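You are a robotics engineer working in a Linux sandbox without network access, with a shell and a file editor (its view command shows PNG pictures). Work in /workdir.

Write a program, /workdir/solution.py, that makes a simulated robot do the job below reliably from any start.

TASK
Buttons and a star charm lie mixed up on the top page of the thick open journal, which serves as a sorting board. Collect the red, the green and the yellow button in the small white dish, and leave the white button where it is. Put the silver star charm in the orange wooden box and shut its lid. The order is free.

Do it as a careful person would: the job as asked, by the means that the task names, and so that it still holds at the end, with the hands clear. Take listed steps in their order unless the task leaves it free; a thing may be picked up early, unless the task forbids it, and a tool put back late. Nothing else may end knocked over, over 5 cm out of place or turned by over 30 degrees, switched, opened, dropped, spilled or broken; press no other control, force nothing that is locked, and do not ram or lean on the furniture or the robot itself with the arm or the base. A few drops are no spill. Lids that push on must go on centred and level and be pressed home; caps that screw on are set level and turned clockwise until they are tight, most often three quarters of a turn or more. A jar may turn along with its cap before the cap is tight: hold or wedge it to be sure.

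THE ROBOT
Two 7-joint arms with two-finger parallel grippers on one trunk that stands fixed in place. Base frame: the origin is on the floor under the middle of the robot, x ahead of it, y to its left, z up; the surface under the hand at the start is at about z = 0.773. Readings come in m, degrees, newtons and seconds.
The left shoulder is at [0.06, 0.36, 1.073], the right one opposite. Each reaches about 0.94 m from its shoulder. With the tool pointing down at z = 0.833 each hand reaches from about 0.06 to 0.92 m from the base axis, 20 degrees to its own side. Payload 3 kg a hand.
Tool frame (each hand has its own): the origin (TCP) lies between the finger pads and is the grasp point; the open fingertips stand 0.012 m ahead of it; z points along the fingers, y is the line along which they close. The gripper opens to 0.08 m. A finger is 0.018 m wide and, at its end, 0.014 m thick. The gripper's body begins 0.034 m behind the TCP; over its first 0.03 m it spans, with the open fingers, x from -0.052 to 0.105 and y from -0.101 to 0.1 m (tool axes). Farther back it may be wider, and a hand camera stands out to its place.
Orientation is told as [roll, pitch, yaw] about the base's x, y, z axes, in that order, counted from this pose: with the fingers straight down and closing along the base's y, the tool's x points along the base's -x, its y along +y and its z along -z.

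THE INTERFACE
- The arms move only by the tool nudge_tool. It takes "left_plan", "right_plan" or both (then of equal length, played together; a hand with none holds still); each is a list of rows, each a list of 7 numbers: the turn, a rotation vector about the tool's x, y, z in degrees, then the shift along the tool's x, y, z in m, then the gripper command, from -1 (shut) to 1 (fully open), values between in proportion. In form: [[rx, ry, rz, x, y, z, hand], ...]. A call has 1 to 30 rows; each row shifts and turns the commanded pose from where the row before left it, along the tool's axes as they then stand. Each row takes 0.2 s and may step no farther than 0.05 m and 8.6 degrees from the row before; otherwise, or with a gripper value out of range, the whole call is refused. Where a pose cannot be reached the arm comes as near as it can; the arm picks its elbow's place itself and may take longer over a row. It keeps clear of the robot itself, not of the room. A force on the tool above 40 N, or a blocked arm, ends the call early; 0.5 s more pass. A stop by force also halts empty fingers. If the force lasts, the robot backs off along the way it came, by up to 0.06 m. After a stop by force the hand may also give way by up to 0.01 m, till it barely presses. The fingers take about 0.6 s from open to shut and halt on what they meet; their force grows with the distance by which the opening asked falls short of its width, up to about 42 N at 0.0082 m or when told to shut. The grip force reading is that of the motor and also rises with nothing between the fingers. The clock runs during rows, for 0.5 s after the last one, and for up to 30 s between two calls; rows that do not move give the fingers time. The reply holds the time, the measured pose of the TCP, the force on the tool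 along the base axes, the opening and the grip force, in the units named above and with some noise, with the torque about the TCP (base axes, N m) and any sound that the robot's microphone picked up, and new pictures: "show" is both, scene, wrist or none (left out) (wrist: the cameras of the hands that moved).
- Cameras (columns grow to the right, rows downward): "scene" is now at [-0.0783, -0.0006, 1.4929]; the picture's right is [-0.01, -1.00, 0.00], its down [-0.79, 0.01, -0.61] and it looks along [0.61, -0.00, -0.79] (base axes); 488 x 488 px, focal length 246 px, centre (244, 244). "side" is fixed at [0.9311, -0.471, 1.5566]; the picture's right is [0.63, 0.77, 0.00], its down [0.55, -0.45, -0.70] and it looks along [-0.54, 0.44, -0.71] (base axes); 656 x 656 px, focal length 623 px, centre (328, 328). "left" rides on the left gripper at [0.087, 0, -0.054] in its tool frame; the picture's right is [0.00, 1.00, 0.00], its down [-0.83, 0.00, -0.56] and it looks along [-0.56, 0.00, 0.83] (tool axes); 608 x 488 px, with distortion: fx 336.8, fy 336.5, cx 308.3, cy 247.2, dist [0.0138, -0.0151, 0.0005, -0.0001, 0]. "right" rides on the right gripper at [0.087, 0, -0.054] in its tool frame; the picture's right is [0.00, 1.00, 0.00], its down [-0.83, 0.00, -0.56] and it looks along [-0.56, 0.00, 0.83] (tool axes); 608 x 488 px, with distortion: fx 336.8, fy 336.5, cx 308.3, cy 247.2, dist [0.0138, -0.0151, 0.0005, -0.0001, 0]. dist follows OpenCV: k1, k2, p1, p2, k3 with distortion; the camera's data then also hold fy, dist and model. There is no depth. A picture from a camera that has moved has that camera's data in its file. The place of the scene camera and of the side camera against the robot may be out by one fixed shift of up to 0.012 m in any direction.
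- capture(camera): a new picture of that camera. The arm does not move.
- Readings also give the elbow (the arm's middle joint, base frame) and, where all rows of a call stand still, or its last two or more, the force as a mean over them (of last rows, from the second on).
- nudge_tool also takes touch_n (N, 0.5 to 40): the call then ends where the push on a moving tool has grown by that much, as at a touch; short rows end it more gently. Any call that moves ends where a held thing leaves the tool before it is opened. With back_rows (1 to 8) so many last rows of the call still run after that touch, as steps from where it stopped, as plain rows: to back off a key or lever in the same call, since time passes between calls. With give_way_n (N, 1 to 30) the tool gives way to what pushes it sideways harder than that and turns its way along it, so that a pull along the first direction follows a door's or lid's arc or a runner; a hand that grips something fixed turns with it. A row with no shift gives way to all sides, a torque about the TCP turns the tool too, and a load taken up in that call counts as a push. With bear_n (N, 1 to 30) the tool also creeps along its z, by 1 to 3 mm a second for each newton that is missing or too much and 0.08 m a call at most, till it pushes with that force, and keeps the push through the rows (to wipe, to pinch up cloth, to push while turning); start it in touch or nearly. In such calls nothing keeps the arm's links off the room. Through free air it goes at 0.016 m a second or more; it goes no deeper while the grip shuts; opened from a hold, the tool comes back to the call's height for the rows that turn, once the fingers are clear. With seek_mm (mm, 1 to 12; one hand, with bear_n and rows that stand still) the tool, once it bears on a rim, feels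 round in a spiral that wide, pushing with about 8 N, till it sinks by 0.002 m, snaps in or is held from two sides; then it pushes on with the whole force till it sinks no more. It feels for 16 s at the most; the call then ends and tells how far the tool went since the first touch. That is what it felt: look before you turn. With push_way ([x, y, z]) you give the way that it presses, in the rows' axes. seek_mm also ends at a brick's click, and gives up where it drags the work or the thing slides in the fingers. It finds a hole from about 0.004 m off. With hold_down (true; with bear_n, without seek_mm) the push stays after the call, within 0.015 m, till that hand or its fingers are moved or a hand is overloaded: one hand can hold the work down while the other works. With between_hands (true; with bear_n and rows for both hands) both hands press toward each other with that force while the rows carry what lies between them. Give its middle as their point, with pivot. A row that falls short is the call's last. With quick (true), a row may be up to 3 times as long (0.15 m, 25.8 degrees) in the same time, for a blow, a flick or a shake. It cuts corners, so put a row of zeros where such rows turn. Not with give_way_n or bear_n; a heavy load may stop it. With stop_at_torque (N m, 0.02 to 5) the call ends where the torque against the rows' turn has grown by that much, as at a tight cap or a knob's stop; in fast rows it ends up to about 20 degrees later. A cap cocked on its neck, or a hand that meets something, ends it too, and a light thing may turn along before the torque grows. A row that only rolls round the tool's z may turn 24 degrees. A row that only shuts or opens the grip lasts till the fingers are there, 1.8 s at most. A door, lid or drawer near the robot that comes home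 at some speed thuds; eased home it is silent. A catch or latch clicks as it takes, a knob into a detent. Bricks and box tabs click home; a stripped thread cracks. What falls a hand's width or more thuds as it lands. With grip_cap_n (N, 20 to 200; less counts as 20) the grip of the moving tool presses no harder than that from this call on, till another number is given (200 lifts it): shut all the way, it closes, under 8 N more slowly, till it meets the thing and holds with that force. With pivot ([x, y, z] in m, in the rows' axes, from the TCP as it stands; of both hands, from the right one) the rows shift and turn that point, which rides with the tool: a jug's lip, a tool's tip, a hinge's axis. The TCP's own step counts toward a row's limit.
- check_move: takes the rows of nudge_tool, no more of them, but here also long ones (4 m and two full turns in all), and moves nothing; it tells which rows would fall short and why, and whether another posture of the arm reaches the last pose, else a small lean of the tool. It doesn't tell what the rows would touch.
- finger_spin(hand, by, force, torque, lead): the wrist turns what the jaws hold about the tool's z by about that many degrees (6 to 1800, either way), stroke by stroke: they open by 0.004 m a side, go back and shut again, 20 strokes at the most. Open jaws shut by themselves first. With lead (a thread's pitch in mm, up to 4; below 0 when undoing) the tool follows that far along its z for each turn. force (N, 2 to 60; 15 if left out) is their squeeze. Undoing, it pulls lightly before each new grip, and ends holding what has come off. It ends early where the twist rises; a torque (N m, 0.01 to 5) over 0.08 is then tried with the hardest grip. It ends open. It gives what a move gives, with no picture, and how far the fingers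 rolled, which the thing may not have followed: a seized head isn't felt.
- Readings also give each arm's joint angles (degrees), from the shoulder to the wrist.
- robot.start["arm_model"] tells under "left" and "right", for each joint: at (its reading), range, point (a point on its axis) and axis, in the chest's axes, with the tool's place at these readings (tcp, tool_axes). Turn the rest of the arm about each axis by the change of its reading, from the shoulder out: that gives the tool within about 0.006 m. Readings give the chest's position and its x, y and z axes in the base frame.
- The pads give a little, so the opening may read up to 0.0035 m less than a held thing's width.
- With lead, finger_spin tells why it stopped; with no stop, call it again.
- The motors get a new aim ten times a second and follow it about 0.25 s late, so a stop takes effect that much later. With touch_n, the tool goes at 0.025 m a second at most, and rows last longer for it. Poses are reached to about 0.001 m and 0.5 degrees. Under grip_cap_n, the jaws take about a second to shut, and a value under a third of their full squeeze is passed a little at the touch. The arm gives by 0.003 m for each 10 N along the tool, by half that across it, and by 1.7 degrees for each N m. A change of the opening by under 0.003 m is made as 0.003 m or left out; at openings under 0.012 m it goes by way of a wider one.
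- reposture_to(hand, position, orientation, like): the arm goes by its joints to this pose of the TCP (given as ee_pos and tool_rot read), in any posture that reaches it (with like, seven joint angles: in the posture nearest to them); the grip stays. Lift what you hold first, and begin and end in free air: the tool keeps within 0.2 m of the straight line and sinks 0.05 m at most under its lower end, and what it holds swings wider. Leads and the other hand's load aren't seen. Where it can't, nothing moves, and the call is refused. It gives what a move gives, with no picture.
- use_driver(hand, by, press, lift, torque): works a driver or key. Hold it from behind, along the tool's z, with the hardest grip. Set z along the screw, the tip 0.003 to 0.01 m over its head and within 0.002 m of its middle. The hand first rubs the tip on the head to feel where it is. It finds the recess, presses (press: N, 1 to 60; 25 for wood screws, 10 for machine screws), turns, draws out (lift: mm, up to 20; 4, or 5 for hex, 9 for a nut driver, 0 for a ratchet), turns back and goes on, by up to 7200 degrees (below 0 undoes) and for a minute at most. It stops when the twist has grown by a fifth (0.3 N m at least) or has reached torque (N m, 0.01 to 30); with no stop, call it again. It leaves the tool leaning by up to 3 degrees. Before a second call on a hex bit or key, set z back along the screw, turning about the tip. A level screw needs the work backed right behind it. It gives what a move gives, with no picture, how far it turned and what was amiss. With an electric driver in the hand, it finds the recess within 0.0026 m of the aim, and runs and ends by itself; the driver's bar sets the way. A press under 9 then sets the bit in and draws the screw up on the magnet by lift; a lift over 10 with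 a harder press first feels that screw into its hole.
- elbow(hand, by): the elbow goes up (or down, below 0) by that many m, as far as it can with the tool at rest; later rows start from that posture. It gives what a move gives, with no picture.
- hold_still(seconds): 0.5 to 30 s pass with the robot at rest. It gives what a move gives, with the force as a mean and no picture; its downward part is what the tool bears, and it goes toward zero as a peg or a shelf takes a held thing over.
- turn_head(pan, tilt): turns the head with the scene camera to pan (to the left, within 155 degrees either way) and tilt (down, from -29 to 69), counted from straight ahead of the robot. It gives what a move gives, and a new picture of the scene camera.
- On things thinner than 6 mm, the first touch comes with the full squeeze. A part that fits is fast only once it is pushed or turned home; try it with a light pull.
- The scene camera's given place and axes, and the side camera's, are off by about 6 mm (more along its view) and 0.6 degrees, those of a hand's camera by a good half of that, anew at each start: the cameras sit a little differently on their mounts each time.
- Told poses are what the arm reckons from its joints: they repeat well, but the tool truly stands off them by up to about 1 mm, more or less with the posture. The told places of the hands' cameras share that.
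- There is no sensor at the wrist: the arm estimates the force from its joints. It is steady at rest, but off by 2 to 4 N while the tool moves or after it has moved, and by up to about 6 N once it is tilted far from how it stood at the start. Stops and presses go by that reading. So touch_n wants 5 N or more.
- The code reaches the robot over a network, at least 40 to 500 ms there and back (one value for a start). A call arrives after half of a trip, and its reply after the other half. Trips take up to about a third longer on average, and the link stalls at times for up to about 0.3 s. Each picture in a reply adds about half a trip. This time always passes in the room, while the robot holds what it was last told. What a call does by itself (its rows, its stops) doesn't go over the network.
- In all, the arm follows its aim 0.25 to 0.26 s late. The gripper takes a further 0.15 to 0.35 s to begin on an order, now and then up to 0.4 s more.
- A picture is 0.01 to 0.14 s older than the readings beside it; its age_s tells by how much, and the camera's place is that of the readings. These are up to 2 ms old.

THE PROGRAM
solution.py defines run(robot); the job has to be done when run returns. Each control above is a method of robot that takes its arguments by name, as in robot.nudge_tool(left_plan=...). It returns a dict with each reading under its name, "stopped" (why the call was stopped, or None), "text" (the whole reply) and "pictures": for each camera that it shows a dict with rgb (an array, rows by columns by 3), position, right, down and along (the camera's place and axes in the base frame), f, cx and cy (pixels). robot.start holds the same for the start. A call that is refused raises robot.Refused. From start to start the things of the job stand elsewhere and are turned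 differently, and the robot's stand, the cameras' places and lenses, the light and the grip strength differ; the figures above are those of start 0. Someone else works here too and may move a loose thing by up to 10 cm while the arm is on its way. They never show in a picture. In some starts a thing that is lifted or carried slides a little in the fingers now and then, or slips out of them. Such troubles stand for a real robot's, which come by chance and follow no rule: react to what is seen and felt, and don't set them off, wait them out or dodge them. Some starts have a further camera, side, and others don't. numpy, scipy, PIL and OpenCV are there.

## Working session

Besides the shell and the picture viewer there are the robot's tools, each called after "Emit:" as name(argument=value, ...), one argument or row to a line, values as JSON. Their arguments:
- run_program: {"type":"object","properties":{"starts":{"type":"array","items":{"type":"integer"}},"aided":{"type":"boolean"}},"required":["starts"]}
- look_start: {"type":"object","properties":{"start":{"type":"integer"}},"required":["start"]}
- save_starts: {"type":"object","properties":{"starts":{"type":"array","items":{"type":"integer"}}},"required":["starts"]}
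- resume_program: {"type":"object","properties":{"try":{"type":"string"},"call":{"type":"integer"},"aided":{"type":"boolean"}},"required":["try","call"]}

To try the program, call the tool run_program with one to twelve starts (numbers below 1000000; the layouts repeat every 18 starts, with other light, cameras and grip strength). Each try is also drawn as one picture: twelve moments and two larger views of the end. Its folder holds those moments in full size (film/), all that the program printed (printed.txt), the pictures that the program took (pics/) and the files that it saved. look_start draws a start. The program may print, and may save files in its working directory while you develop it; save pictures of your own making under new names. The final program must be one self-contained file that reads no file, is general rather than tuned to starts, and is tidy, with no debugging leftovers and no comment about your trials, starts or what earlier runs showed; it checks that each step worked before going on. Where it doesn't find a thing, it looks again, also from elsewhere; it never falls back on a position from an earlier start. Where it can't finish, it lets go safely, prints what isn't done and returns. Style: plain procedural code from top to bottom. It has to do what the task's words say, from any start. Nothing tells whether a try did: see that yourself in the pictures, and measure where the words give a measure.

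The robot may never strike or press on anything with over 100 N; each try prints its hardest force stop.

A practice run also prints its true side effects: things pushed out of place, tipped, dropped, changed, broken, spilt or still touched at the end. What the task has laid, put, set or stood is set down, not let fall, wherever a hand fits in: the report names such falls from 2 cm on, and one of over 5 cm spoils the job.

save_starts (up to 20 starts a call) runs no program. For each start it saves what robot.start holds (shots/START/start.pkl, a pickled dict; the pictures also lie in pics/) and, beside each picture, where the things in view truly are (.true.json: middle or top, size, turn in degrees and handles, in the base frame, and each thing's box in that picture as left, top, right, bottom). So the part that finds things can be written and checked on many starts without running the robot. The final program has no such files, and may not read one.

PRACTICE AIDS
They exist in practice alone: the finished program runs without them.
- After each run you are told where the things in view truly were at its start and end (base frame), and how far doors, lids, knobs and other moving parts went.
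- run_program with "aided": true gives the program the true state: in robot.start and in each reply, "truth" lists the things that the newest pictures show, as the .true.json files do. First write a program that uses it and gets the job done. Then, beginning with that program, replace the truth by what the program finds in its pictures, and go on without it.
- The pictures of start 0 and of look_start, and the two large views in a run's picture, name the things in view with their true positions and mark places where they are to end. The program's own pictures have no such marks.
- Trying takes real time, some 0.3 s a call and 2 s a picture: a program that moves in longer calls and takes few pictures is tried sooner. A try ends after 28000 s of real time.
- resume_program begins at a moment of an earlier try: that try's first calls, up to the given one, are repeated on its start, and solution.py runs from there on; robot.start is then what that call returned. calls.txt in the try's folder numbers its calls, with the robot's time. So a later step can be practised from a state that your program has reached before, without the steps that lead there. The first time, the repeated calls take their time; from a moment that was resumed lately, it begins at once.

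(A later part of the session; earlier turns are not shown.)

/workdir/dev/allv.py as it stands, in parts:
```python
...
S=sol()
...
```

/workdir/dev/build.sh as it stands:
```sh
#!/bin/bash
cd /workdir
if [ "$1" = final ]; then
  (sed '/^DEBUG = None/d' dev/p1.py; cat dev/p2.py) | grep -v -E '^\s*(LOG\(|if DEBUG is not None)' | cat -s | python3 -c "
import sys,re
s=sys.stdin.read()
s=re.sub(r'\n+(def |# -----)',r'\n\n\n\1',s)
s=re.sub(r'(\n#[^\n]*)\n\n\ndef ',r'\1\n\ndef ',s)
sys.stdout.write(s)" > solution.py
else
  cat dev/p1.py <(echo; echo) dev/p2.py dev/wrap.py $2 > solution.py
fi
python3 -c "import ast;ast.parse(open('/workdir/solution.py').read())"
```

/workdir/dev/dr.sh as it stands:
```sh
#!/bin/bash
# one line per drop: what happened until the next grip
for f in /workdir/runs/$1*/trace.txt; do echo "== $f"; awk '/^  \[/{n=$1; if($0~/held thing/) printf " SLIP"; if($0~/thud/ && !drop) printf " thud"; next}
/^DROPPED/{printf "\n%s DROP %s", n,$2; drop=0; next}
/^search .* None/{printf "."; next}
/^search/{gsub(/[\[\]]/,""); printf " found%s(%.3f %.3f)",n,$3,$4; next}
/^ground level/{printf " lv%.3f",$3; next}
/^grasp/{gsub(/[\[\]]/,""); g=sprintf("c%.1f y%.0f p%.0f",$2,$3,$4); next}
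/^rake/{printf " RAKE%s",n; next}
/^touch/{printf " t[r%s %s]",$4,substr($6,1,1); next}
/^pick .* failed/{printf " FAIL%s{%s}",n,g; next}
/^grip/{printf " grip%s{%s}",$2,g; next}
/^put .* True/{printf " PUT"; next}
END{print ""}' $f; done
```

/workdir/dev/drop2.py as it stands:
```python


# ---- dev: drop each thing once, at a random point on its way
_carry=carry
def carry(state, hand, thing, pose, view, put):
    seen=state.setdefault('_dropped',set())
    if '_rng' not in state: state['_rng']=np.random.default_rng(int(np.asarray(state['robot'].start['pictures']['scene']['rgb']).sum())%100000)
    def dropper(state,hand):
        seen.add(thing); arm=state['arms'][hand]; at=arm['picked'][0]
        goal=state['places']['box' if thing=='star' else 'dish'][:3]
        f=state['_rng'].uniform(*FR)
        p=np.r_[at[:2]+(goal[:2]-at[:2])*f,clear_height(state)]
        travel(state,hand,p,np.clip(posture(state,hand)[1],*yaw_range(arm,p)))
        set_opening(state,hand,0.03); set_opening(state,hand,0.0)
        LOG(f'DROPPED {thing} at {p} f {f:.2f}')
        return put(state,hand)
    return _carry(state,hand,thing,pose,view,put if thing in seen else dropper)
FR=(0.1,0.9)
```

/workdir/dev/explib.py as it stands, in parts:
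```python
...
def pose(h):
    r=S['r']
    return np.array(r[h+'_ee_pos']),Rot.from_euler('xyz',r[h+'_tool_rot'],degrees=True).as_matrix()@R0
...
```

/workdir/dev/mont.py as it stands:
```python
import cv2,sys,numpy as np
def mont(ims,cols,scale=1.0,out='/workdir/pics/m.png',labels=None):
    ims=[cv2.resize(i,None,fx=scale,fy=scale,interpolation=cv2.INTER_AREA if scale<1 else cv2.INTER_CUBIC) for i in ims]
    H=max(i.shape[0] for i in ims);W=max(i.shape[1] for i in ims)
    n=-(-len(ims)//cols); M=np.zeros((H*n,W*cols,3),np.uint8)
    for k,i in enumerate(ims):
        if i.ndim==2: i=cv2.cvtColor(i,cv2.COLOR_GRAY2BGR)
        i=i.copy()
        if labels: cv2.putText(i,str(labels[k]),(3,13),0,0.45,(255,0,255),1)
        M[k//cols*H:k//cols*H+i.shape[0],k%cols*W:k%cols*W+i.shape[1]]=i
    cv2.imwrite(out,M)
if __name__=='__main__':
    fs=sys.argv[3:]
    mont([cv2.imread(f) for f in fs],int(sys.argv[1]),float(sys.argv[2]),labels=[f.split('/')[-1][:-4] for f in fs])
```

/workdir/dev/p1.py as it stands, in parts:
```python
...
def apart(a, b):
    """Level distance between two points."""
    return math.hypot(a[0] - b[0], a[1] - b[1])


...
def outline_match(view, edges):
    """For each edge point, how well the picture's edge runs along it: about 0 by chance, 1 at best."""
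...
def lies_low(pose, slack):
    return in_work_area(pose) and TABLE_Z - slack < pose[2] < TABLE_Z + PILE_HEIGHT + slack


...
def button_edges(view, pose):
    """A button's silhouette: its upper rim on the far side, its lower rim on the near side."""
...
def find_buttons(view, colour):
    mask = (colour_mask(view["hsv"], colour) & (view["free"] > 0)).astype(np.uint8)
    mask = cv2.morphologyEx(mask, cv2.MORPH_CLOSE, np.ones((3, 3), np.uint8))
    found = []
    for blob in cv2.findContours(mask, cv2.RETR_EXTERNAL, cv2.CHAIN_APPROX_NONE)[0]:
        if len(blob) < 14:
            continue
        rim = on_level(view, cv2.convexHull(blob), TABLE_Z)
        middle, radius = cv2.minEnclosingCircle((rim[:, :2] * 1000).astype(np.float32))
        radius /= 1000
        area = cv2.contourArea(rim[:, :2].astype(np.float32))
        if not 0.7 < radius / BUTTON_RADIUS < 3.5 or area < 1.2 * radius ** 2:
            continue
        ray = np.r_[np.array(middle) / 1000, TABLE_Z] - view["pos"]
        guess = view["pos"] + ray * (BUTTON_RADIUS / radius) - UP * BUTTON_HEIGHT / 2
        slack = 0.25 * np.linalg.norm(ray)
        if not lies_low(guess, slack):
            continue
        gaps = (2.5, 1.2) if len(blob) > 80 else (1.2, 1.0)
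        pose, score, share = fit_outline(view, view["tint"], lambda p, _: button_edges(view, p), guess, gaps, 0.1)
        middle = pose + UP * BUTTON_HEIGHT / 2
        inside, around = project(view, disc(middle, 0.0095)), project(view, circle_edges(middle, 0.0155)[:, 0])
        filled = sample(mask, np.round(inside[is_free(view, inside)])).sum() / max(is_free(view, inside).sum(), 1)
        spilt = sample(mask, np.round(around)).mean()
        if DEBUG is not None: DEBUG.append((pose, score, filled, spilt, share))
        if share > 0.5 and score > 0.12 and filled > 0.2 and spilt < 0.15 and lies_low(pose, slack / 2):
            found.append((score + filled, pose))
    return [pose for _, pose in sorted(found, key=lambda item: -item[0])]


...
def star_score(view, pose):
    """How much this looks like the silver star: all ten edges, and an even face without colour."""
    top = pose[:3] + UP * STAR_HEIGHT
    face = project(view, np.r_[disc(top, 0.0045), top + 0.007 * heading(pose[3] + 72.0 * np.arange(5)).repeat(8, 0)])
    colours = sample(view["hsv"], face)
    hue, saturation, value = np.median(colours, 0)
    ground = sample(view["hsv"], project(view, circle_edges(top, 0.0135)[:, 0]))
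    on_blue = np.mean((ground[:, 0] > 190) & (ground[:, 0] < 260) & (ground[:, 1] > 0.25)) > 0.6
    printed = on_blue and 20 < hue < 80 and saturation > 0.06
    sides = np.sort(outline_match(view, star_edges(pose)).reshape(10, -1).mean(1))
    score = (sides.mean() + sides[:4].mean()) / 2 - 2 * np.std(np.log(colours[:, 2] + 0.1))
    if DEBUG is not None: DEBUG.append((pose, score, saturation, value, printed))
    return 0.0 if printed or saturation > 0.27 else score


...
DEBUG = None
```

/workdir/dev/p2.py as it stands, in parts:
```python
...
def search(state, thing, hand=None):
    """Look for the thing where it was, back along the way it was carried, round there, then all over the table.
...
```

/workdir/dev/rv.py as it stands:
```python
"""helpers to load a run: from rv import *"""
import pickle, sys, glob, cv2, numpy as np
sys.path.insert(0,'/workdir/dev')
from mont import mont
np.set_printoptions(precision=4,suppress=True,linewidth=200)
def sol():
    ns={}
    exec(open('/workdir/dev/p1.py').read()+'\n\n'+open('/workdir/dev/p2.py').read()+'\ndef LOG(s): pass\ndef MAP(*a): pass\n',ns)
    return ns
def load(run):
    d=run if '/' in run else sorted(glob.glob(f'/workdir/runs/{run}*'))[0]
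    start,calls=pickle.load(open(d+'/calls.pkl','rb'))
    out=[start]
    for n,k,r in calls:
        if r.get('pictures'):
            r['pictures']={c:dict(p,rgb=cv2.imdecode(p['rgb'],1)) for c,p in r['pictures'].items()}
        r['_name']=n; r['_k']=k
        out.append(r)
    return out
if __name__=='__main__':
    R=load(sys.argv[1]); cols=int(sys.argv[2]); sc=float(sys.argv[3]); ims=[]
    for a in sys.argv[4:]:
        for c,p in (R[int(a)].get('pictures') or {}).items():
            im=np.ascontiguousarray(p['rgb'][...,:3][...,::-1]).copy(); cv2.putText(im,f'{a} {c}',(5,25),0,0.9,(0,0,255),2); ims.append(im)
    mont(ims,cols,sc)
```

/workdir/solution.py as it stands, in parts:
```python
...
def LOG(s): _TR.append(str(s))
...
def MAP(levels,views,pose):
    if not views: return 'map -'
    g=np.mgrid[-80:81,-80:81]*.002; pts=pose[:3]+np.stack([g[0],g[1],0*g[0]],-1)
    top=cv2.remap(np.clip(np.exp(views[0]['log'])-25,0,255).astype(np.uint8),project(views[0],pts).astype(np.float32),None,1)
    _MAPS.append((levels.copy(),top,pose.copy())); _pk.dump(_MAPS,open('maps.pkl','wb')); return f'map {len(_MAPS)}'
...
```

```bash
cd /workdir/dev; python3 - <<'E'
s=open('p1.py').read()
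def rep(a,b,n=1):
    global s
    assert s.count(a)==n,(a,s.count(a))
    s=s.replace(a,b)
rep('''        if DEBUG is not None: DEBUG.append((pose, score, filled, spilt, share))
        if share > 0.5 and score > 0.12 and filled > 0.2 and spilt < 0.15 and lies_low(pose, slack / 2):
            found.append((score + filled, pose))
''','''        # At a flat angle, the ends of other things of that colour look much like buttons.
        roundness = outline_match(view, button_edges(view, pose)).mean() / max(share, 0.5)
        is_round = roundness > (0.45 if apart(pose, view["pos"]) < view["pos"][2] - pose[2] else 0.78)
        if DEBUG is not None: DEBUG.append((pose, score, filled, spilt, share, roundness))
        if is_round and share > 0.5 and score > 0.12 and filled > 0.2 and spilt < 0.15 and lies_low(pose, slack / 2):
            found.append((score + filled, pose))
''')
rep('printed = on_blue and 20 < hue < 80 and saturation > 0.06','printed = on_blue and 20 < hue < 100 and saturation > 0.035     # a cream star on a blue sticker')
open('p1.py','w').write(s)
E
cat > tf4.py <<'E'
from allv import *
K=pickle.load(open('/tmp/fp.pkl','rb'))
for o,v,p in K:
    v.pop('stars',None)
    if any(np.linalg.norm(q[:3]-p[:3])<.01 for q in S['find'](v,o[3])): print('still',o[1:])
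E
OMP_NUM_THREADS=1 python3 tf4.py; cd ..; dev/build.sh final; awk 'length>120' solution.py; cat > dev/unused.py <<'E'
import ast,re
s=open('/workdir/solution.py').read(); t=ast.parse(s)
for n in t.body:
    names=[n.name] if isinstance(n,ast.FunctionDef) else [x.id for x in ast.walk(n) if isinstance(x,ast.Name) and isinstance(x.ctx,ast.Store)] if isinstance(n,ast.Assign) else [a.asname or a.name for a in n.names] if isinstance(n,(ast.Import,ast.ImportFrom)) else []
    for a in names:
        if len(re.findall(r'\b'+a+r'\b',s))<2: print('unused',a)
    if isinstance(n,ast.FunctionDef):
        st={x.id for x in ast.walk(n) if isinstance(x,ast.Name) and isinstance(x.ctx,ast.Store)}|{a.arg for a in n.args.args}
        ld={x.id for x in ast.walk(n) if isinstance(x,ast.Name) and isinstance(x.ctx,ast.Load)}
        if st-ld-{'_'}: print(n.name,st-ld-{'_'})
print(re.findall(r'.*(?:LOG|DEBUG|MAP).*',s))
E
python3 dev/unused.py; dev/build.sh dev
```

```text
still ('/008_start1018', 0, 'star', [0.599, -0.209, 0.762], [0.44])
still ('ns/008_start11', 131, 'yellow', [0.779, -0.223, 0.862], [])
star_score {'value'}
[]
```

Emit:
run_program(
  starts=[36000,36001,36003,36004,36006,36007],
)

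```text
start 36000: the program ran to its end; ended at 176 s after 64 calls; force stops 0; side effects: none; picture: runs/025_start36000/film.png
truly, at the start (base frame, m): star charm middle [0.67, 0.038, 0.824], turned -90.0 degrees; wooden trinket box middle [0.483, 0.262, 0.774], turned -169.0 degrees; trinket box lid middle [0.492, 0.213, 0.821], turned to 110.0 degrees (shut 0.0, open 110.0); button middle [0.667, -0.024, 0.824], turned -90.0 degrees; trinket dish middle [0.473, -0.308, 0.773], turned 82.0 degrees; button middle [0.724, -0.008, 0.824], turned -90.0 degrees; button middle [0.782, 0.008, 0.824], turned -90.0 degrees; eraser middle [0.57, 0.4, 0.766], turned -70.0 degrees; star charm middle [0.509, 0.275, 0.765], turned -160.0 degrees; journal cover middle [0.686, 0.14, 0.81], turned to 190.0 degrees (shut 0.0, open 190.0); star charm middle [0.452, 0.263, 0.765], turned -120.0 degrees; first journal insert middle [0.714, 0.027, 0.817], turned to -0.0 degrees (shut 0.0, open 180.0); jellyfish chipboard shape middle [0.705, -0.108, 0.775], turned -90.0 degrees; lighthouse chipboard shape middle [0.612, -0.13, 0.775], turned -90.0 degrees; chipboard backing board middle [0.717, -0.152, 0.773], turned -90.0 degrees; seahorse chipboard shape middle [0.61, -0.101, 0.775], turned -90.0 degrees
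truly, at the end (base frame, m): star charm middle [0.491, 0.26, 0.765], turned -60.0 degrees; wooden trinket box middle [0.483, 0.263, 0.774], turned -169.0 degrees; trinket box lid middle [0.483, 0.263, 0.791], turned to -0.0 degrees (shut 0.0, open 110.0); button middle [0.466, -0.321, 0.766], turned -95.0 degrees; trinket dish middle [0.473, -0.309, 0.773], turned 83.0 degrees; button middle [0.468, -0.299, 0.766], turned -48.0 degrees; button middle [0.484, -0.31, 0.768], turned -163.0 degrees; eraser middle [0.57, 0.4, 0.766], turned -70.0 degrees; glue cap middle [0.712, -0.41, 0.935], turned 162.0 degrees; star charm middle [0.453, 0.264, 0.765], turned -120.0 degrees; blank hang tag middle [0.585, 0.53, 0.761], turned -88.0 degrees; bone folder middle [0.6, -0.571, 0.776], turned -78.0 degrees; star charm middle [0.509, 0.275, 0.765], turned -160.0 degrees; kelp sticker middle [0.593, -0.354, 0.774], its own corners [[0.579, -0.325, 0.774], [0.579, -0.382, 0.774], [0.607, -0.382, 0.774], [0.607, -0.325, 0.774]], 100% lying open; fair winds sticker middle [0.626, -0.354, 0.774], its own corners [[0.614, -0.325, 0.774], [0.614, -0.382, 0.774], [0.638, -0.382, 0.774], [0.638, -0.325, 0.774]], 100% lying open; glue bottle middle [0.712, -0.41, 0.858], turned 162.0 degrees
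truly, parts that move: trinket box lid turns from 0 (shut) to 110 (open) degrees: 110 at the start, -0 to 110 on the way, -0 at the end; journal cover turns from 0 (shut) to 190 (open) degrees: 190 at the start, 190 to 190 on the way, 190 at the end; first journal insert turns from 0 (shut) to 180 (open) degrees: -0 at the start, -0 to -0 on the way, 0 at the end; second journal insert turns from 0 (shut) to 175 (open) degrees: -0 at the start, -0 to -0 on the way, -0 at the end; third journal insert turns from 0 (shut) to 160 (open) degrees: -0 at the start, -0 to -0 on the way, -0 at the end
Done.

start 36001: the program ran to its end; ended at 185 s after 74 calls; force stops 0; side effects: none; picture: runs/025_start36001/film.png
truly, at the start (base frame, m): star charm middle [0.62, -0.012, 0.824], turned -90.0 degrees; wooden trinket box middle [0.294, 0.159, 0.774], turned 138.0 degrees; trinket box lid middle [0.26, 0.122, 0.821], turned to 110.0 degrees (shut 0.0, open 110.0); button middle [0.617, -0.074, 0.824], turned -90.0 degrees; trinket dish middle [0.349, -0.025, 0.773], turned -139.0 degrees; button middle [0.674, -0.058, 0.824], turned -90.0 degrees; button middle [0.732, -0.042, 0.824], turned -90.0 degrees; eraser middle [0.52, 0.35, 0.766], turned -70.0 degrees; lighthouse chipboard shape middle [0.562, -0.18, 0.775], turned -90.0 degrees; sailing boat chipboard shape middle [0.548, -0.217, 0.775], turned -90.0 degrees; seahorse chipboard shape middle [0.56, -0.151, 0.775], turned -90.0 degrees; kelp chipboard shape middle [0.55, -0.261, 0.775], turned -90.0 degrees; journal cover middle [0.636, 0.09, 0.81], turned to 190.0 degrees (shut 0.0, open 190.0); jellyfish chipboard shape middle [0.655, -0.158, 0.775], turned -90.0 degrees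; first journal insert middle [0.664, -0.023, 0.817], turned to -0.0 degrees (shut 0.0, open 180.0); chipboard backing board middle [0.667, -0.202, 0.773], turned -90.0 degrees
truly, at the end (base frame, m): star charm middle [0.3, 0.166, 0.765], turned -114.0 degrees; wooden trinket box middle [0.294, 0.159, 0.774], turned 138.0 degrees; trinket box lid middle [0.294, 0.159, 0.791], turned to -0.0 degrees (shut 0.0, open 110.0); button middle [0.346, -0.038, 0.766], turned -86.0 degrees; trinket dish middle [0.349, -0.025, 0.773], turned -139.0 degrees; button middle [0.345, -0.012, 0.766], turned -95.0 degrees; button middle [0.361, -0.026, 0.768], turned -73.0 degrees; glue cap middle [0.662, -0.46, 0.935], turned 162.0 degrees; blank hang tag middle [0.535, 0.48, 0.761], turned -88.0 degrees; kelp sticker middle [0.543, -0.404, 0.774], its own corners [[0.529, -0.375, 0.774], [0.529, -0.432, 0.774], [0.557, -0.432, 0.774], [0.557, -0.375, 0.774]], 100% lying open; eraser middle [0.52, 0.35, 0.766], turned -70.0 degrees; fair winds sticker middle [0.576, -0.404, 0.774], its own corners [[0.564, -0.375, 0.774], [0.563, -0.432, 0.774], [0.588, -0.432, 0.774], [0.588, -0.375, 0.774]], 100% lying open; glue bottle middle [0.662, -0.46, 0.858], turned 162.0 degrees; bone folder middle [0.55, -0.621, 0.776], turned -78.0 degrees; starfish sticker middle [0.571, -0.342, 0.774], its own corners [[0.551, -0.316, 0.774], [0.551, -0.368, 0.774], [0.601, -0.368, 0.774], [0.601, -0.316, 0.774]], 100% lying open; blank hang tag middle [0.615, 0.48, 0.761], turned -94.0 degrees
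truly, parts that move: trinket box lid turns from 0 (shut) to 110 (open) degrees: 110 at the start, -0 to 110 on the way, -0 at the end; journal cover turns from 0 (shut) to 190 (open) degrees: 190 at the start, 190 to 190 on the way, 190 at the end; first journal insert turns from 0 (shut) to 180 (open) degrees: -0 at the start, -0 to -0 on the way, 0 at the end; second journal insert turns from 0 (shut) to 175 (open) degrees: -0 at the start, -0 to -0 on the way, -0 at the end; third journal insert turns from 0 (shut) to 160 (open) degrees: -0 at the start, -0 to -0 on the way, -0 at the end
Done.

start 36003: the program ran to its end; ended at 155 s after 63 calls; force stops 0; side effects: none; picture: runs/025_start36003/film.png
truly, at the start (base frame, m): star charm middle [0.67, -0.012, 0.824], turned -90.0 degrees; wooden trinket box middle [0.416, 0.17, 0.774], turned 30.0 degrees; trinket box lid middle [0.391, 0.213, 0.821], turned to 110.0 degrees (shut 0.0, open 110.0); button middle [0.667, -0.074, 0.824], turned -90.0 degrees; trinket dish middle [0.454, -0.349, 0.773], turned -138.0 degrees; button middle [0.724, -0.058, 0.824], turned -90.0 degrees; button middle [0.782, -0.042, 0.824], turned -90.0 degrees; journal cover middle [0.686, 0.09, 0.81], turned to 190.0 degrees (shut 0.0, open 190.0); eraser middle [0.57, 0.35, 0.766], turned -70.0 degrees; glue cap middle [0.712, -0.46, 0.935], turned 162.0 degrees; button middle [0.747, 0.01, 0.824], turned -90.0 degrees; kelp chipboard shape middle [0.6, -0.261, 0.775], turned -90.0 degrees; star charm middle [0.445, 0.179, 0.765], turned 79.0 degrees; sailing boat chipboard shape middle [0.598, -0.217, 0.775], turned -90.0 degrees; ink pad lid middle [0.85, 0.38, 0.777], turned -90.0 degrees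; lighthouse chipboard shape middle [0.612, -0.18, 0.775], turned -90.0 degrees
truly, at the end (base frame, m): star charm middle [0.421, 0.162, 0.765], turned 102.0 degrees; wooden trinket box middle [0.416, 0.17, 0.774], turned 30.0 degrees; trinket box lid middle [0.417, 0.17, 0.791], turned to -0.0 degrees (shut 0.0, open 110.0); button middle [0.445, -0.342, 0.766], turned -86.0 degrees; trinket dish middle [0.454, -0.349, 0.773], turned -138.0 degrees; button middle [0.466, -0.359, 0.766], turned -36.0 degrees; button middle [0.462, -0.337, 0.768], turned -98.0 degrees; glue cap middle [0.712, -0.46, 0.935], turned 162.0 degrees; blank hang tag middle [0.585, 0.48, 0.761], turned -88.0 degrees; kelp sticker middle [0.593, -0.404, 0.774], its own corners [[0.579, -0.375, 0.774], [0.579, -0.432, 0.774], [0.607, -0.432, 0.774], [0.607, -0.375, 0.774]], 100% lying open; eraser middle [0.57, 0.35, 0.766], turned -70.0 degrees; fair winds sticker middle [0.626, -0.404, 0.774], its own corners [[0.614, -0.375, 0.774], [0.613, -0.432, 0.774], [0.638, -0.432, 0.774], [0.638, -0.375, 0.774]], 100% lying open; bone folder middle [0.6, -0.621, 0.776], turned -78.0 degrees; starfish sticker middle [0.621, -0.342, 0.774], its own corners [[0.601, -0.316, 0.774], [0.601, -0.368, 0.774], [0.651, -0.368, 0.774], [0.651, -0.316, 0.774]], 100% lying open; glue bottle middle [0.712, -0.46, 0.858], turned 162.0 degrees; blank hang tag middle [0.665, 0.48, 0.761], turned -94.0 degrees
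truly, parts that move: trinket box lid turns from 0 (shut) to 110 (open) degrees: 110 at the start, -0 to 110 on the way, -0 at the end; journal cover turns from 0 (shut) to 190 (open) degrees: 190 at the start, 190 to 190 on the way, 190 at the end; first journal insert turns from 0 (shut) to 180 (open) degrees: -0 at the start, -0 to -0 on the way, 0 at the end; second journal insert turns from 0 (shut) to 175 (open) degrees: -0 at the start, -0 to -0 on the way, -0 at the end; third journal insert turns from 0 (shut) to 160 (open) degrees: -0 at the start, -0 to -0 on the way, -0 at the end
Done.

start 36004: the program ran to its end; ended at 190 s after 72 calls; force stops 0; side effects: none; picture: runs/025_start36004/film.png
truly, at the start (base frame, m): star charm middle [0.72, -0.012, 0.824], turned -90.0 degrees; wooden trinket box middle [0.471, 0.144, 0.774], turned -167.0 degrees; trinket box lid middle [0.483, 0.095, 0.821], turned to 110.0 degrees (shut 0.0, open 110.0); button middle [0.717, -0.074, 0.824], turned -90.0 degrees; trinket dish middle [0.467, -0.061, 0.773], turned -174.0 degrees; button middle [0.774, -0.058, 0.824], turned -90.0 degrees; button middle [0.832, -0.042, 0.824], turned -90.0 degrees; eraser middle [0.62, 0.35, 0.766], turned -70.0 degrees; glue cap middle [0.762, -0.46, 0.935], turned 162.0 degrees; sailing boat chipboard shape middle [0.648, -0.217, 0.775], turned -90.0 degrees; kelp chipboard shape middle [0.65, -0.261, 0.775], turned -90.0 degrees; lighthouse chipboard shape middle [0.662, -0.18, 0.775], turned -90.0 degrees; seahorse chipboard shape middle [0.66, -0.151, 0.775], turned -90.0 degrees; starfish sticker middle [0.671, -0.342, 0.774], its own corners [[0.651, -0.316, 0.774], [0.651, -0.368,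 0.774], [0.701, -0.368, 0.774], [0.701, -0.317, 0.774]], 100% lying open; blank hang tag middle [0.635, 0.48, 0.761], turned -88.0 degrees; star charm middle [0.496, 0.158, 0.765], turned -158.0 degrees
truly, at the end (base frame, m): star charm middle [0.468, 0.153, 0.765], turned -131.0 degrees; wooden trinket box middle [0.471, 0.144, 0.774], turned -167.0 degrees; trinket box lid middle [0.471, 0.144, 0.791], turned to -0.0 degrees (shut 0.0, open 110.0); button middle [0.462, -0.075, 0.766], turned -86.0 degrees; trinket dish middle [0.467, -0.061, 0.773], turned -174.0 degrees; button middle [0.46, -0.053, 0.766], turned -41.0 degrees; button middle [0.476, -0.059, 0.768], turned -114.0 degrees; blank hang tag middle [0.635, 0.48, 0.761], turned -88.0 degrees; kelp sticker middle [0.643, -0.404, 0.774], its own corners [[0.629, -0.375, 0.774], [0.629, -0.432, 0.774], [0.657, -0.432, 0.774], [0.657, -0.375, 0.774]], 100% lying open; eraser middle [0.62, 0.35, 0.766], turned -70.0 degrees; glue cap middle [0.762, -0.46, 0.935], turned 162.0 degrees; bone folder middle [0.65, -0.621, 0.776], turned -78.0 degrees; fair winds sticker middle [0.676, -0.404, 0.774], its own corners [[0.664, -0.375, 0.774], [0.663, -0.432, 0.774], [0.688, -0.432, 0.774], [0.688, -0.375, 0.774]], 100% lying open
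truly, parts that move: trinket box lid turns from 0 (shut) to 110 (open) degrees: 110 at the start, -0 to 110 on the way, -0 at the end; first journal insert turns from 0 (shut) to 180 (open) degrees: -0 at the start, -0 to -0 on the way, 0 at the end; second journal insert turns from 0 (shut) to 175 (open) degrees: -0 at the start, -0 to -0 on the way, -0 at the end; third journal insert turns from 0 (shut) to 160 (open) degrees: -0 at the start, -0 to -0 on the way, -0 at the end; journal cover turns from 0 (shut) to 190 (open) degrees: 190 at the start, 190 to 190 on the way, 190 at the end
Done.

start 36006: the program ran to its end; ended at 208 s after 79 calls; force stops 0; side effects: none; picture: runs/025_start36006/film.png
truly, at the start (base frame, m): star charm middle [0.67, -0.062, 0.824], turned -90.0 degrees; wooden trinket box middle [0.422, 0.264, 0.774], turned -178.0 degrees; trinket box lid middle [0.424, 0.214, 0.821], turned to 110.0 degrees (shut 0.0, open 110.0); button middle [0.667, -0.124, 0.824], turned -90.0 degrees; trinket dish middle [0.39, -0.039, 0.773], turned 108.0 degrees; button middle [0.724, -0.108, 0.824], turned -90.0 degrees; button middle [0.782, -0.092, 0.824], turned -90.0 degrees; seahorse chipboard shape middle [0.61, -0.201, 0.775], turned -90.0 degrees; lighthouse chipboard shape middle [0.612, -0.23, 0.775], turned -90.0 degrees; sailing boat chipboard shape middle [0.598, -0.267, 0.775], turned -90.0 degrees; kelp chipboard shape middle [0.6, -0.31, 0.775], turned -90.0 degrees; jellyfish chipboard shape middle [0.705, -0.208, 0.775], turned -90.0 degrees; eraser middle [0.57, 0.3, 0.766], turned -70.0 degrees; chipboard backing board middle [0.717, -0.252, 0.773], turned -90.0 degrees; blank hang tag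 middle [0.585, 0.43, 0.761], turned -88.0 degrees; first journal insert middle [0.714, -0.073, 0.817], turned to -0.0 degrees (shut 0.0, open 180.0)
truly, at the end (base frame, m): star charm middle [0.424, 0.275, 0.765], turned -106.0 degrees; wooden trinket box middle [0.422, 0.264, 0.774], turned -178.0 degrees; trinket box lid middle [0.422, 0.264, 0.791], turned to -0.0 degrees (shut 0.0, open 110.0); button middle [0.382, -0.047, 0.766], turned -51.0 degrees; trinket dish middle [0.39, -0.038, 0.773], turned 108.0 degrees; button middle [0.382, -0.028, 0.768], turned -47.0 degrees; button middle [0.405, -0.036, 0.766], turned -49.0 degrees; star charm middle [0.392, 0.27, 0.765], turned -129.0 degrees; glue cap middle [0.712, -0.51, 0.935], turned 162.0 degrees; kelp sticker middle [0.593, -0.454, 0.774], its own corners [[0.579, -0.425, 0.774], [0.579, -0.482, 0.774], [0.607, -0.482, 0.774], [0.607, -0.425, 0.774]], 100% lying open; star charm middle [0.449, 0.273, 0.765], turned -169.0 degrees; blank hang tag middle [0.585, 0.43, 0.761], turned -88.0 degrees; fair winds sticker middle [0.626, -0.454, 0.774], its own corners [[0.614, -0.425, 0.774], [0.614, -0.482, 0.774], [0.638, -0.482, 0.774], [0.638, -0.425, 0.774]], 100% lying open; starfish sticker middle [0.621, -0.392, 0.774], its own corners [[0.601, -0.366, 0.774], [0.601, -0.418, 0.774], [0.651, -0.418, 0.774], [0.651, -0.366, 0.774]], 100% lying open; eraser middle [0.57, 0.3, 0.766], turned -70.0 degrees; kelp chipboard shape middle [0.6, -0.31, 0.775], turned -90.0 degrees
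truly, parts that move: trinket box lid turns from 0 (shut) to 110 (open) degrees: 110 at the start, -0 to 110 on the way, -0 at the end; first journal insert turns from 0 (shut) to 180 (open) degrees: -0 at the start, -0 to -0 on the way, 0 at the end; second journal insert turns from 0 (shut) to 175 (open) degrees: -0 at the start, -0 to -0 on the way, -0 at the end; third journal insert turns from 0 (shut) to 160 (open) degrees: -0 at the start, -0 to -0 on the way, -0 at the end; journal cover turns from 0 (shut) to 190 (open) degrees: 190 at the start, 190 to 190 on the way, 190 at the end
Done.

start 36007: the program ran to its end; ended at 222 s after 80 calls; force stops 0; side effects: none; picture: runs/025_start36007/film.png
truly, at the start (base frame, m): star charm middle [0.67, -0.012, 0.824], turned -90.0 degrees; wooden trinket box middle [0.344, 0.13, 0.774], turned -40.0 degrees; trinket box lid middle [0.376, 0.169, 0.821], turned to 110.0 degrees (shut 0.0, open 110.0); button middle [0.667, -0.074, 0.824], turned -90.0 degrees; trinket dish middle [0.358, -0.259, 0.773], turned 29.0 degrees; button middle [0.724, -0.058, 0.824], turned -90.0 degrees; button middle [0.782, -0.042, 0.824], turned -90.0 degrees; glue cap middle [0.712, -0.46, 0.935], turned 162.0 degrees; kelp chipboard shape middle [0.6, -0.26, 0.775], turned -90.0 degrees; starfish sticker middle [0.621, -0.342, 0.774], its own corners [[0.601, -0.316, 0.774], [0.601, -0.368, 0.774], [0.651, -0.368, 0.774], [0.651, -0.316, 0.774]], 100% lying open; sailing boat chipboard shape middle [0.598, -0.217, 0.775], turned -90.0 degrees; glue bottle middle [0.712, -0.46, 0.858], turned 162.0 degrees; lighthouse chipboard shape middle [0.612, -0.18, 0.775], turned -90.0 degrees; kelp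 sticker middle [0.593, -0.404, 0.774], its own corners [[0.579, -0.375, 0.774], [0.579, -0.432, 0.774], [0.607, -0.432, 0.774], [0.607, -0.375, 0.774]], 100% lying open; fair winds sticker middle [0.626, -0.404, 0.774], its own corners [[0.614, -0.375, 0.774], [0.614, -0.432, 0.774], [0.638, -0.432, 0.774], [0.638, -0.375, 0.774]], 100% lying open; rope border sticker middle [0.721, -0.294, 0.774], its own corners [[0.578, -0.289, 0.774], [0.578, -0.3, 0.774], [0.865, -0.3, 0.774], [0.865, -0.289, 0.774]], 100% lying open
truly, at the end (base frame, m): star charm middle [0.338, 0.124, 0.765], turned 32.0 degrees; wooden trinket box middle [0.344, 0.13, 0.774], turned -40.0 degrees; trinket box lid middle [0.344, 0.13, 0.791], turned to -0.0 degrees (shut 0.0, open 110.0); button middle [0.353, -0.275, 0.766], turned -89.0 degrees; trinket dish middle [0.359, -0.259, 0.773], turned 30.0 degrees; button middle [0.352, -0.253, 0.768], turned -30.0 degrees; button middle [0.375, -0.258, 0.766], turned -58.0 degrees; glue cap middle [0.712, -0.46, 0.935], turned 162.0 degrees; blank hang tag middle [0.585, 0.48, 0.761], turned -88.0 degrees; kelp sticker middle [0.593, -0.404, 0.774], its own corners [[0.579, -0.375, 0.774], [0.579, -0.432, 0.774], [0.607, -0.432, 0.774], [0.607, -0.375, 0.774]], 100% lying open; eraser middle [0.57, 0.35, 0.766], turned -70.0 degrees; fair winds sticker middle [0.626, -0.404, 0.774], its own corners [[0.614, -0.375, 0.774], [0.614, -0.432, 0.774], [0.638, -0.432, 0.774], [0.638, -0.375, 0.774]], 100% lying open; bone folder middle [0.6, -0.62, 0.776], turned -78.0 degrees; starfish sticker middle [0.621, -0.342, 0.774], its own corners [[0.601, -0.316, 0.774], [0.601, -0.368, 0.774], [0.651, -0.368, 0.774], [0.651, -0.316, 0.774]], 100%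 lying open; glue bottle middle [0.712, -0.46, 0.858], turned 162.0 degrees; blank hang tag middle [0.665, 0.48, 0.761], turned -94.0 degrees
truly, parts that move: trinket box lid turns from 0 (shut) to 110 (open) degrees: 110 at the start, -0 to 110 on the way, -0 at the end; first journal insert turns from 0 (shut) to 180 (open) degrees: -0 at the start, -0 to -0 on the way, 0 at the end; second journal insert turns from 0 (shut) to 175 (open) degrees: -0 at the start, -0 to -0 on the way, -0 at the end; third journal insert turns from 0 (shut) to 160 (open) degrees: -0 at the start, -0 to -0 on the way, -0 at the end; journal cover turns from 0 (shut) to 190 (open) degrees: 190 at the start, 190 to 190 on the way, 190 at the end
Done.
```

```bash
cd /workdir; dev/dr.sh 025
```

```text
== /workdir/runs/025_start36000/trace.txt
 found[5](0.668 0.033) t[r-0.1 F] grip0.0202{c0.4 y-105 p0} SLIP thud found[17](0.491 0.261) thud found[23](0.665 -0.024) t[r1.2 T] grip0.0203{c0.7 y62 p0} PUT found[36](0.725 -0.008) t[r2.2 T] grip0.0203{c0.3 y76 p0} PUT found[50](0.782 0.008) t[r1.7 T] grip0.0203{c1.9 y54 p-6} PUT
== /workdir/runs/025_start36001/trace.txt
 found[5](0.619 -0.017) t[r-0.3 F] grip0.02{c0.7 y-108 p0} PUT thud found[23](0.618 -0.073) t[r0.2 T] grip0.02{c0.5 y-106 p0} PUT. found[37](0.676 -0.060) FAIL[39]{c0.7 y-99 p0}. found[42](0.677 -0.060) lv0.824 t[r-0.4 T] grip0.0203{c0.6 y-67 p0} PUT. found[59](0.734 -0.043) t[r1.4 T] grip0.02{c0.6 y-27 p0} PUT
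== /workdir/runs/025_start36003/trace.txt
 found[4](0.670 -0.009) t[r-0.5 T] grip0.0203{c0.9 y-72 p0} PUT thud found[23](0.667 -0.075) t[r2.1 T] grip0.0203{c0.6 y138 p0} PUT found[36](0.724 -0.058) t[r1.9 T] grip0.0203{c0.7 y88 p0} PUT found[50](0.783 -0.042) t[r2.0 T] grip0.0203{c1.1 y69 p0} PUT
== /workdir/runs/025_start36004/trace.txt
 found[5](0.721 -0.018) FAIL[7]{c1.2 y72 p0} found[9](0.721 -0.004) lv0.823 t[r-0.5 T] grip0.0206{c0.9 y-36 p0} PUT thud found[31](0.716 -0.075) t[r0.2 T] grip0.0203{c0.7 y63 p0} PUT found[44](0.775 -0.059) t[r0.7 T] grip0.0206{c0.5 y86 p0} PUT found[58](0.832 -0.043) t[r0.0 T] grip0.0203{c2.8 y31 p-15} PUT
== /workdir/runs/025_start36006/trace.txt
 found[4](0.671 -0.059) t[r-0.9 T] grip0.0204{c0.8 y-72 p0} PUT thud found[25](0.666 -0.124) t[r0.9 T] grip0.0204{c0.7 y63 p0} SLIP found[33](0.502 -0.087) lv0.762 t[r-2.3 T] grip0.0205{c1.0 y49 p0} PUT found[51](0.725 -0.107) t[r0.8 T] grip0.0204{c0.4 y81 p0} PUT found[65](0.782 -0.091) t[r0.7 T] grip0.0205{c0.9 y144 p0} PUT
== /workdir/runs/025_start36007/trace.txt
 found[5](0.671 -0.009) t[r-1.2 T] grip0.0202{c0.8 y-72 p0} SLIP thud found[14](0.425 0.098) lv0.762 t[r-1.2 F] grip0.0199{c4.3 y147 p0} PUT found[34](0.345 0.131) thud found[39](0.667 -0.075) t[r2.0 T] grip0.0202{c0.8 y68 p0} PUT found[52](0.725 -0.058) t[r2.3 T] grip0.0201{c0.3 y78 p0} PUT found[66](0.784 -0.042) t[r1.5 T] grip0.0202{c0.8 y149 p0} PUT
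```

```bash
cd /workdir/dev; cat > sl.py <<'E'
from rv import *
import re,os
for d in sorted(glob.glob('/workdir/runs/0*')):
    k=int(os.path.basename(d)[:3])
    if k in range(9,22) or not os.path.exists(d+'/calls.pkl') or (sys.argv[1:] and k<int(sys.argv[1])): continue
    _,C=pickle.load(open(d+'/calls.pkl','rb')); t0=None
    for i,(n,a,r) in enumerate(C):
        if n!='nudge_tool': continue
        h='left' if 'left_plan' in a else 'right'; P=np.array(a[h+'_plan'])
        if len(P)==1 and P[0,6]==-1 and .015<r[h+'_gripper_width']<.025: t0=r['t']; p0=np.array(r[h+'_ee_pos']); w0=r[h+'_gripper_width']; f0=r[h+'_gripper_force']
        if 'held thing' in (r['stopped'] or ''):
            row=int(re.search(r'row (\d+)',r['stopped'])[1]); q=C[i-1][2]; p=np.array(r[h+'_ee_pos'])
            print(os.path.basename(d),i+1,f"row {row}/{len(P)} dt {r['t']-t0:.1f} call {r['t']-q['t']:.1f}s dist {np.linalg.norm(p-p0):.3f} dz {p[2]-p0[2]:.3f} w {w0} -> {q[h+'_gripper_width']} F {f0} step {np.linalg.norm(P[row-1,3:6]):.3f} rot {np.linalg.norm(P[row-1,:3]):.1f}")
E
python3 sl.py
```

```text
006_start2 67 row 9/12 dt 3.5 call 2.3s dist 0.307 dz 0.024 w 0.0205 -> 0.0205 F 23.6 step 0.038 rot 0.0
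008_start13 55 row 10/14 dt 3.5 call 2.4s dist 0.336 dz 0.022 w 0.0203 -> 0.0203 F 30.5 step 0.037 rot 2.3
022_start2 14 row 6/6 dt 1.8 call 1.8s dist 0.026 dz 0.025 w 0.0205 -> 0.0205 F 23.3 step 0.008 rot 0.0
022_start2 40 row 5/30 dt 3.3 call 1.5s dist 0.109 dz 0.103 w 0.0207 -> 0.0207 F 23.0 step 0.002 rot 6.7
024_start18016 16 row 19/19 dt 6.2 call 4.3s dist 0.431 dz 0.065 w 0.0204 -> 0.0204 F 38.4 step 0.000 rot 0.0
025_start36000 14 row 11/11 dt 4.5 call 2.6s dist 0.314 dz 0.066 w 0.0202 -> 0.0202 F 30.5 step 0.000 rot 0.0
025_start36006 32 row 6/10 dt 3.8 call 1.8s dist 0.186 dz 0.024 w 0.0204 -> 0.0204 F 23.1 step 0.036 rot 0.0
025_start36007 13 row 15/20 dt 5.6 call 3.7s dist 0.293 dz 0.065 w 0.0202 -> 0.0202 F 38.2 step 0.021 rot 7.2
```

```bash
cd /workdir/dev; sed -i 's/    hue, saturation, value = np.median(colours, 0)/    hue, saturation, _ = np.median(colours, 0)/; s/DEBUG.append((pose, score, saturation, value, printed))/DEBUG.append((pose, score, saturation, printed))/' p1.py; cp p1.py p1_v6.py; cp p2.py p2_v6.py; cd ..; dev/build.sh dev dev/drop2.py
```

```text
(no output)
```

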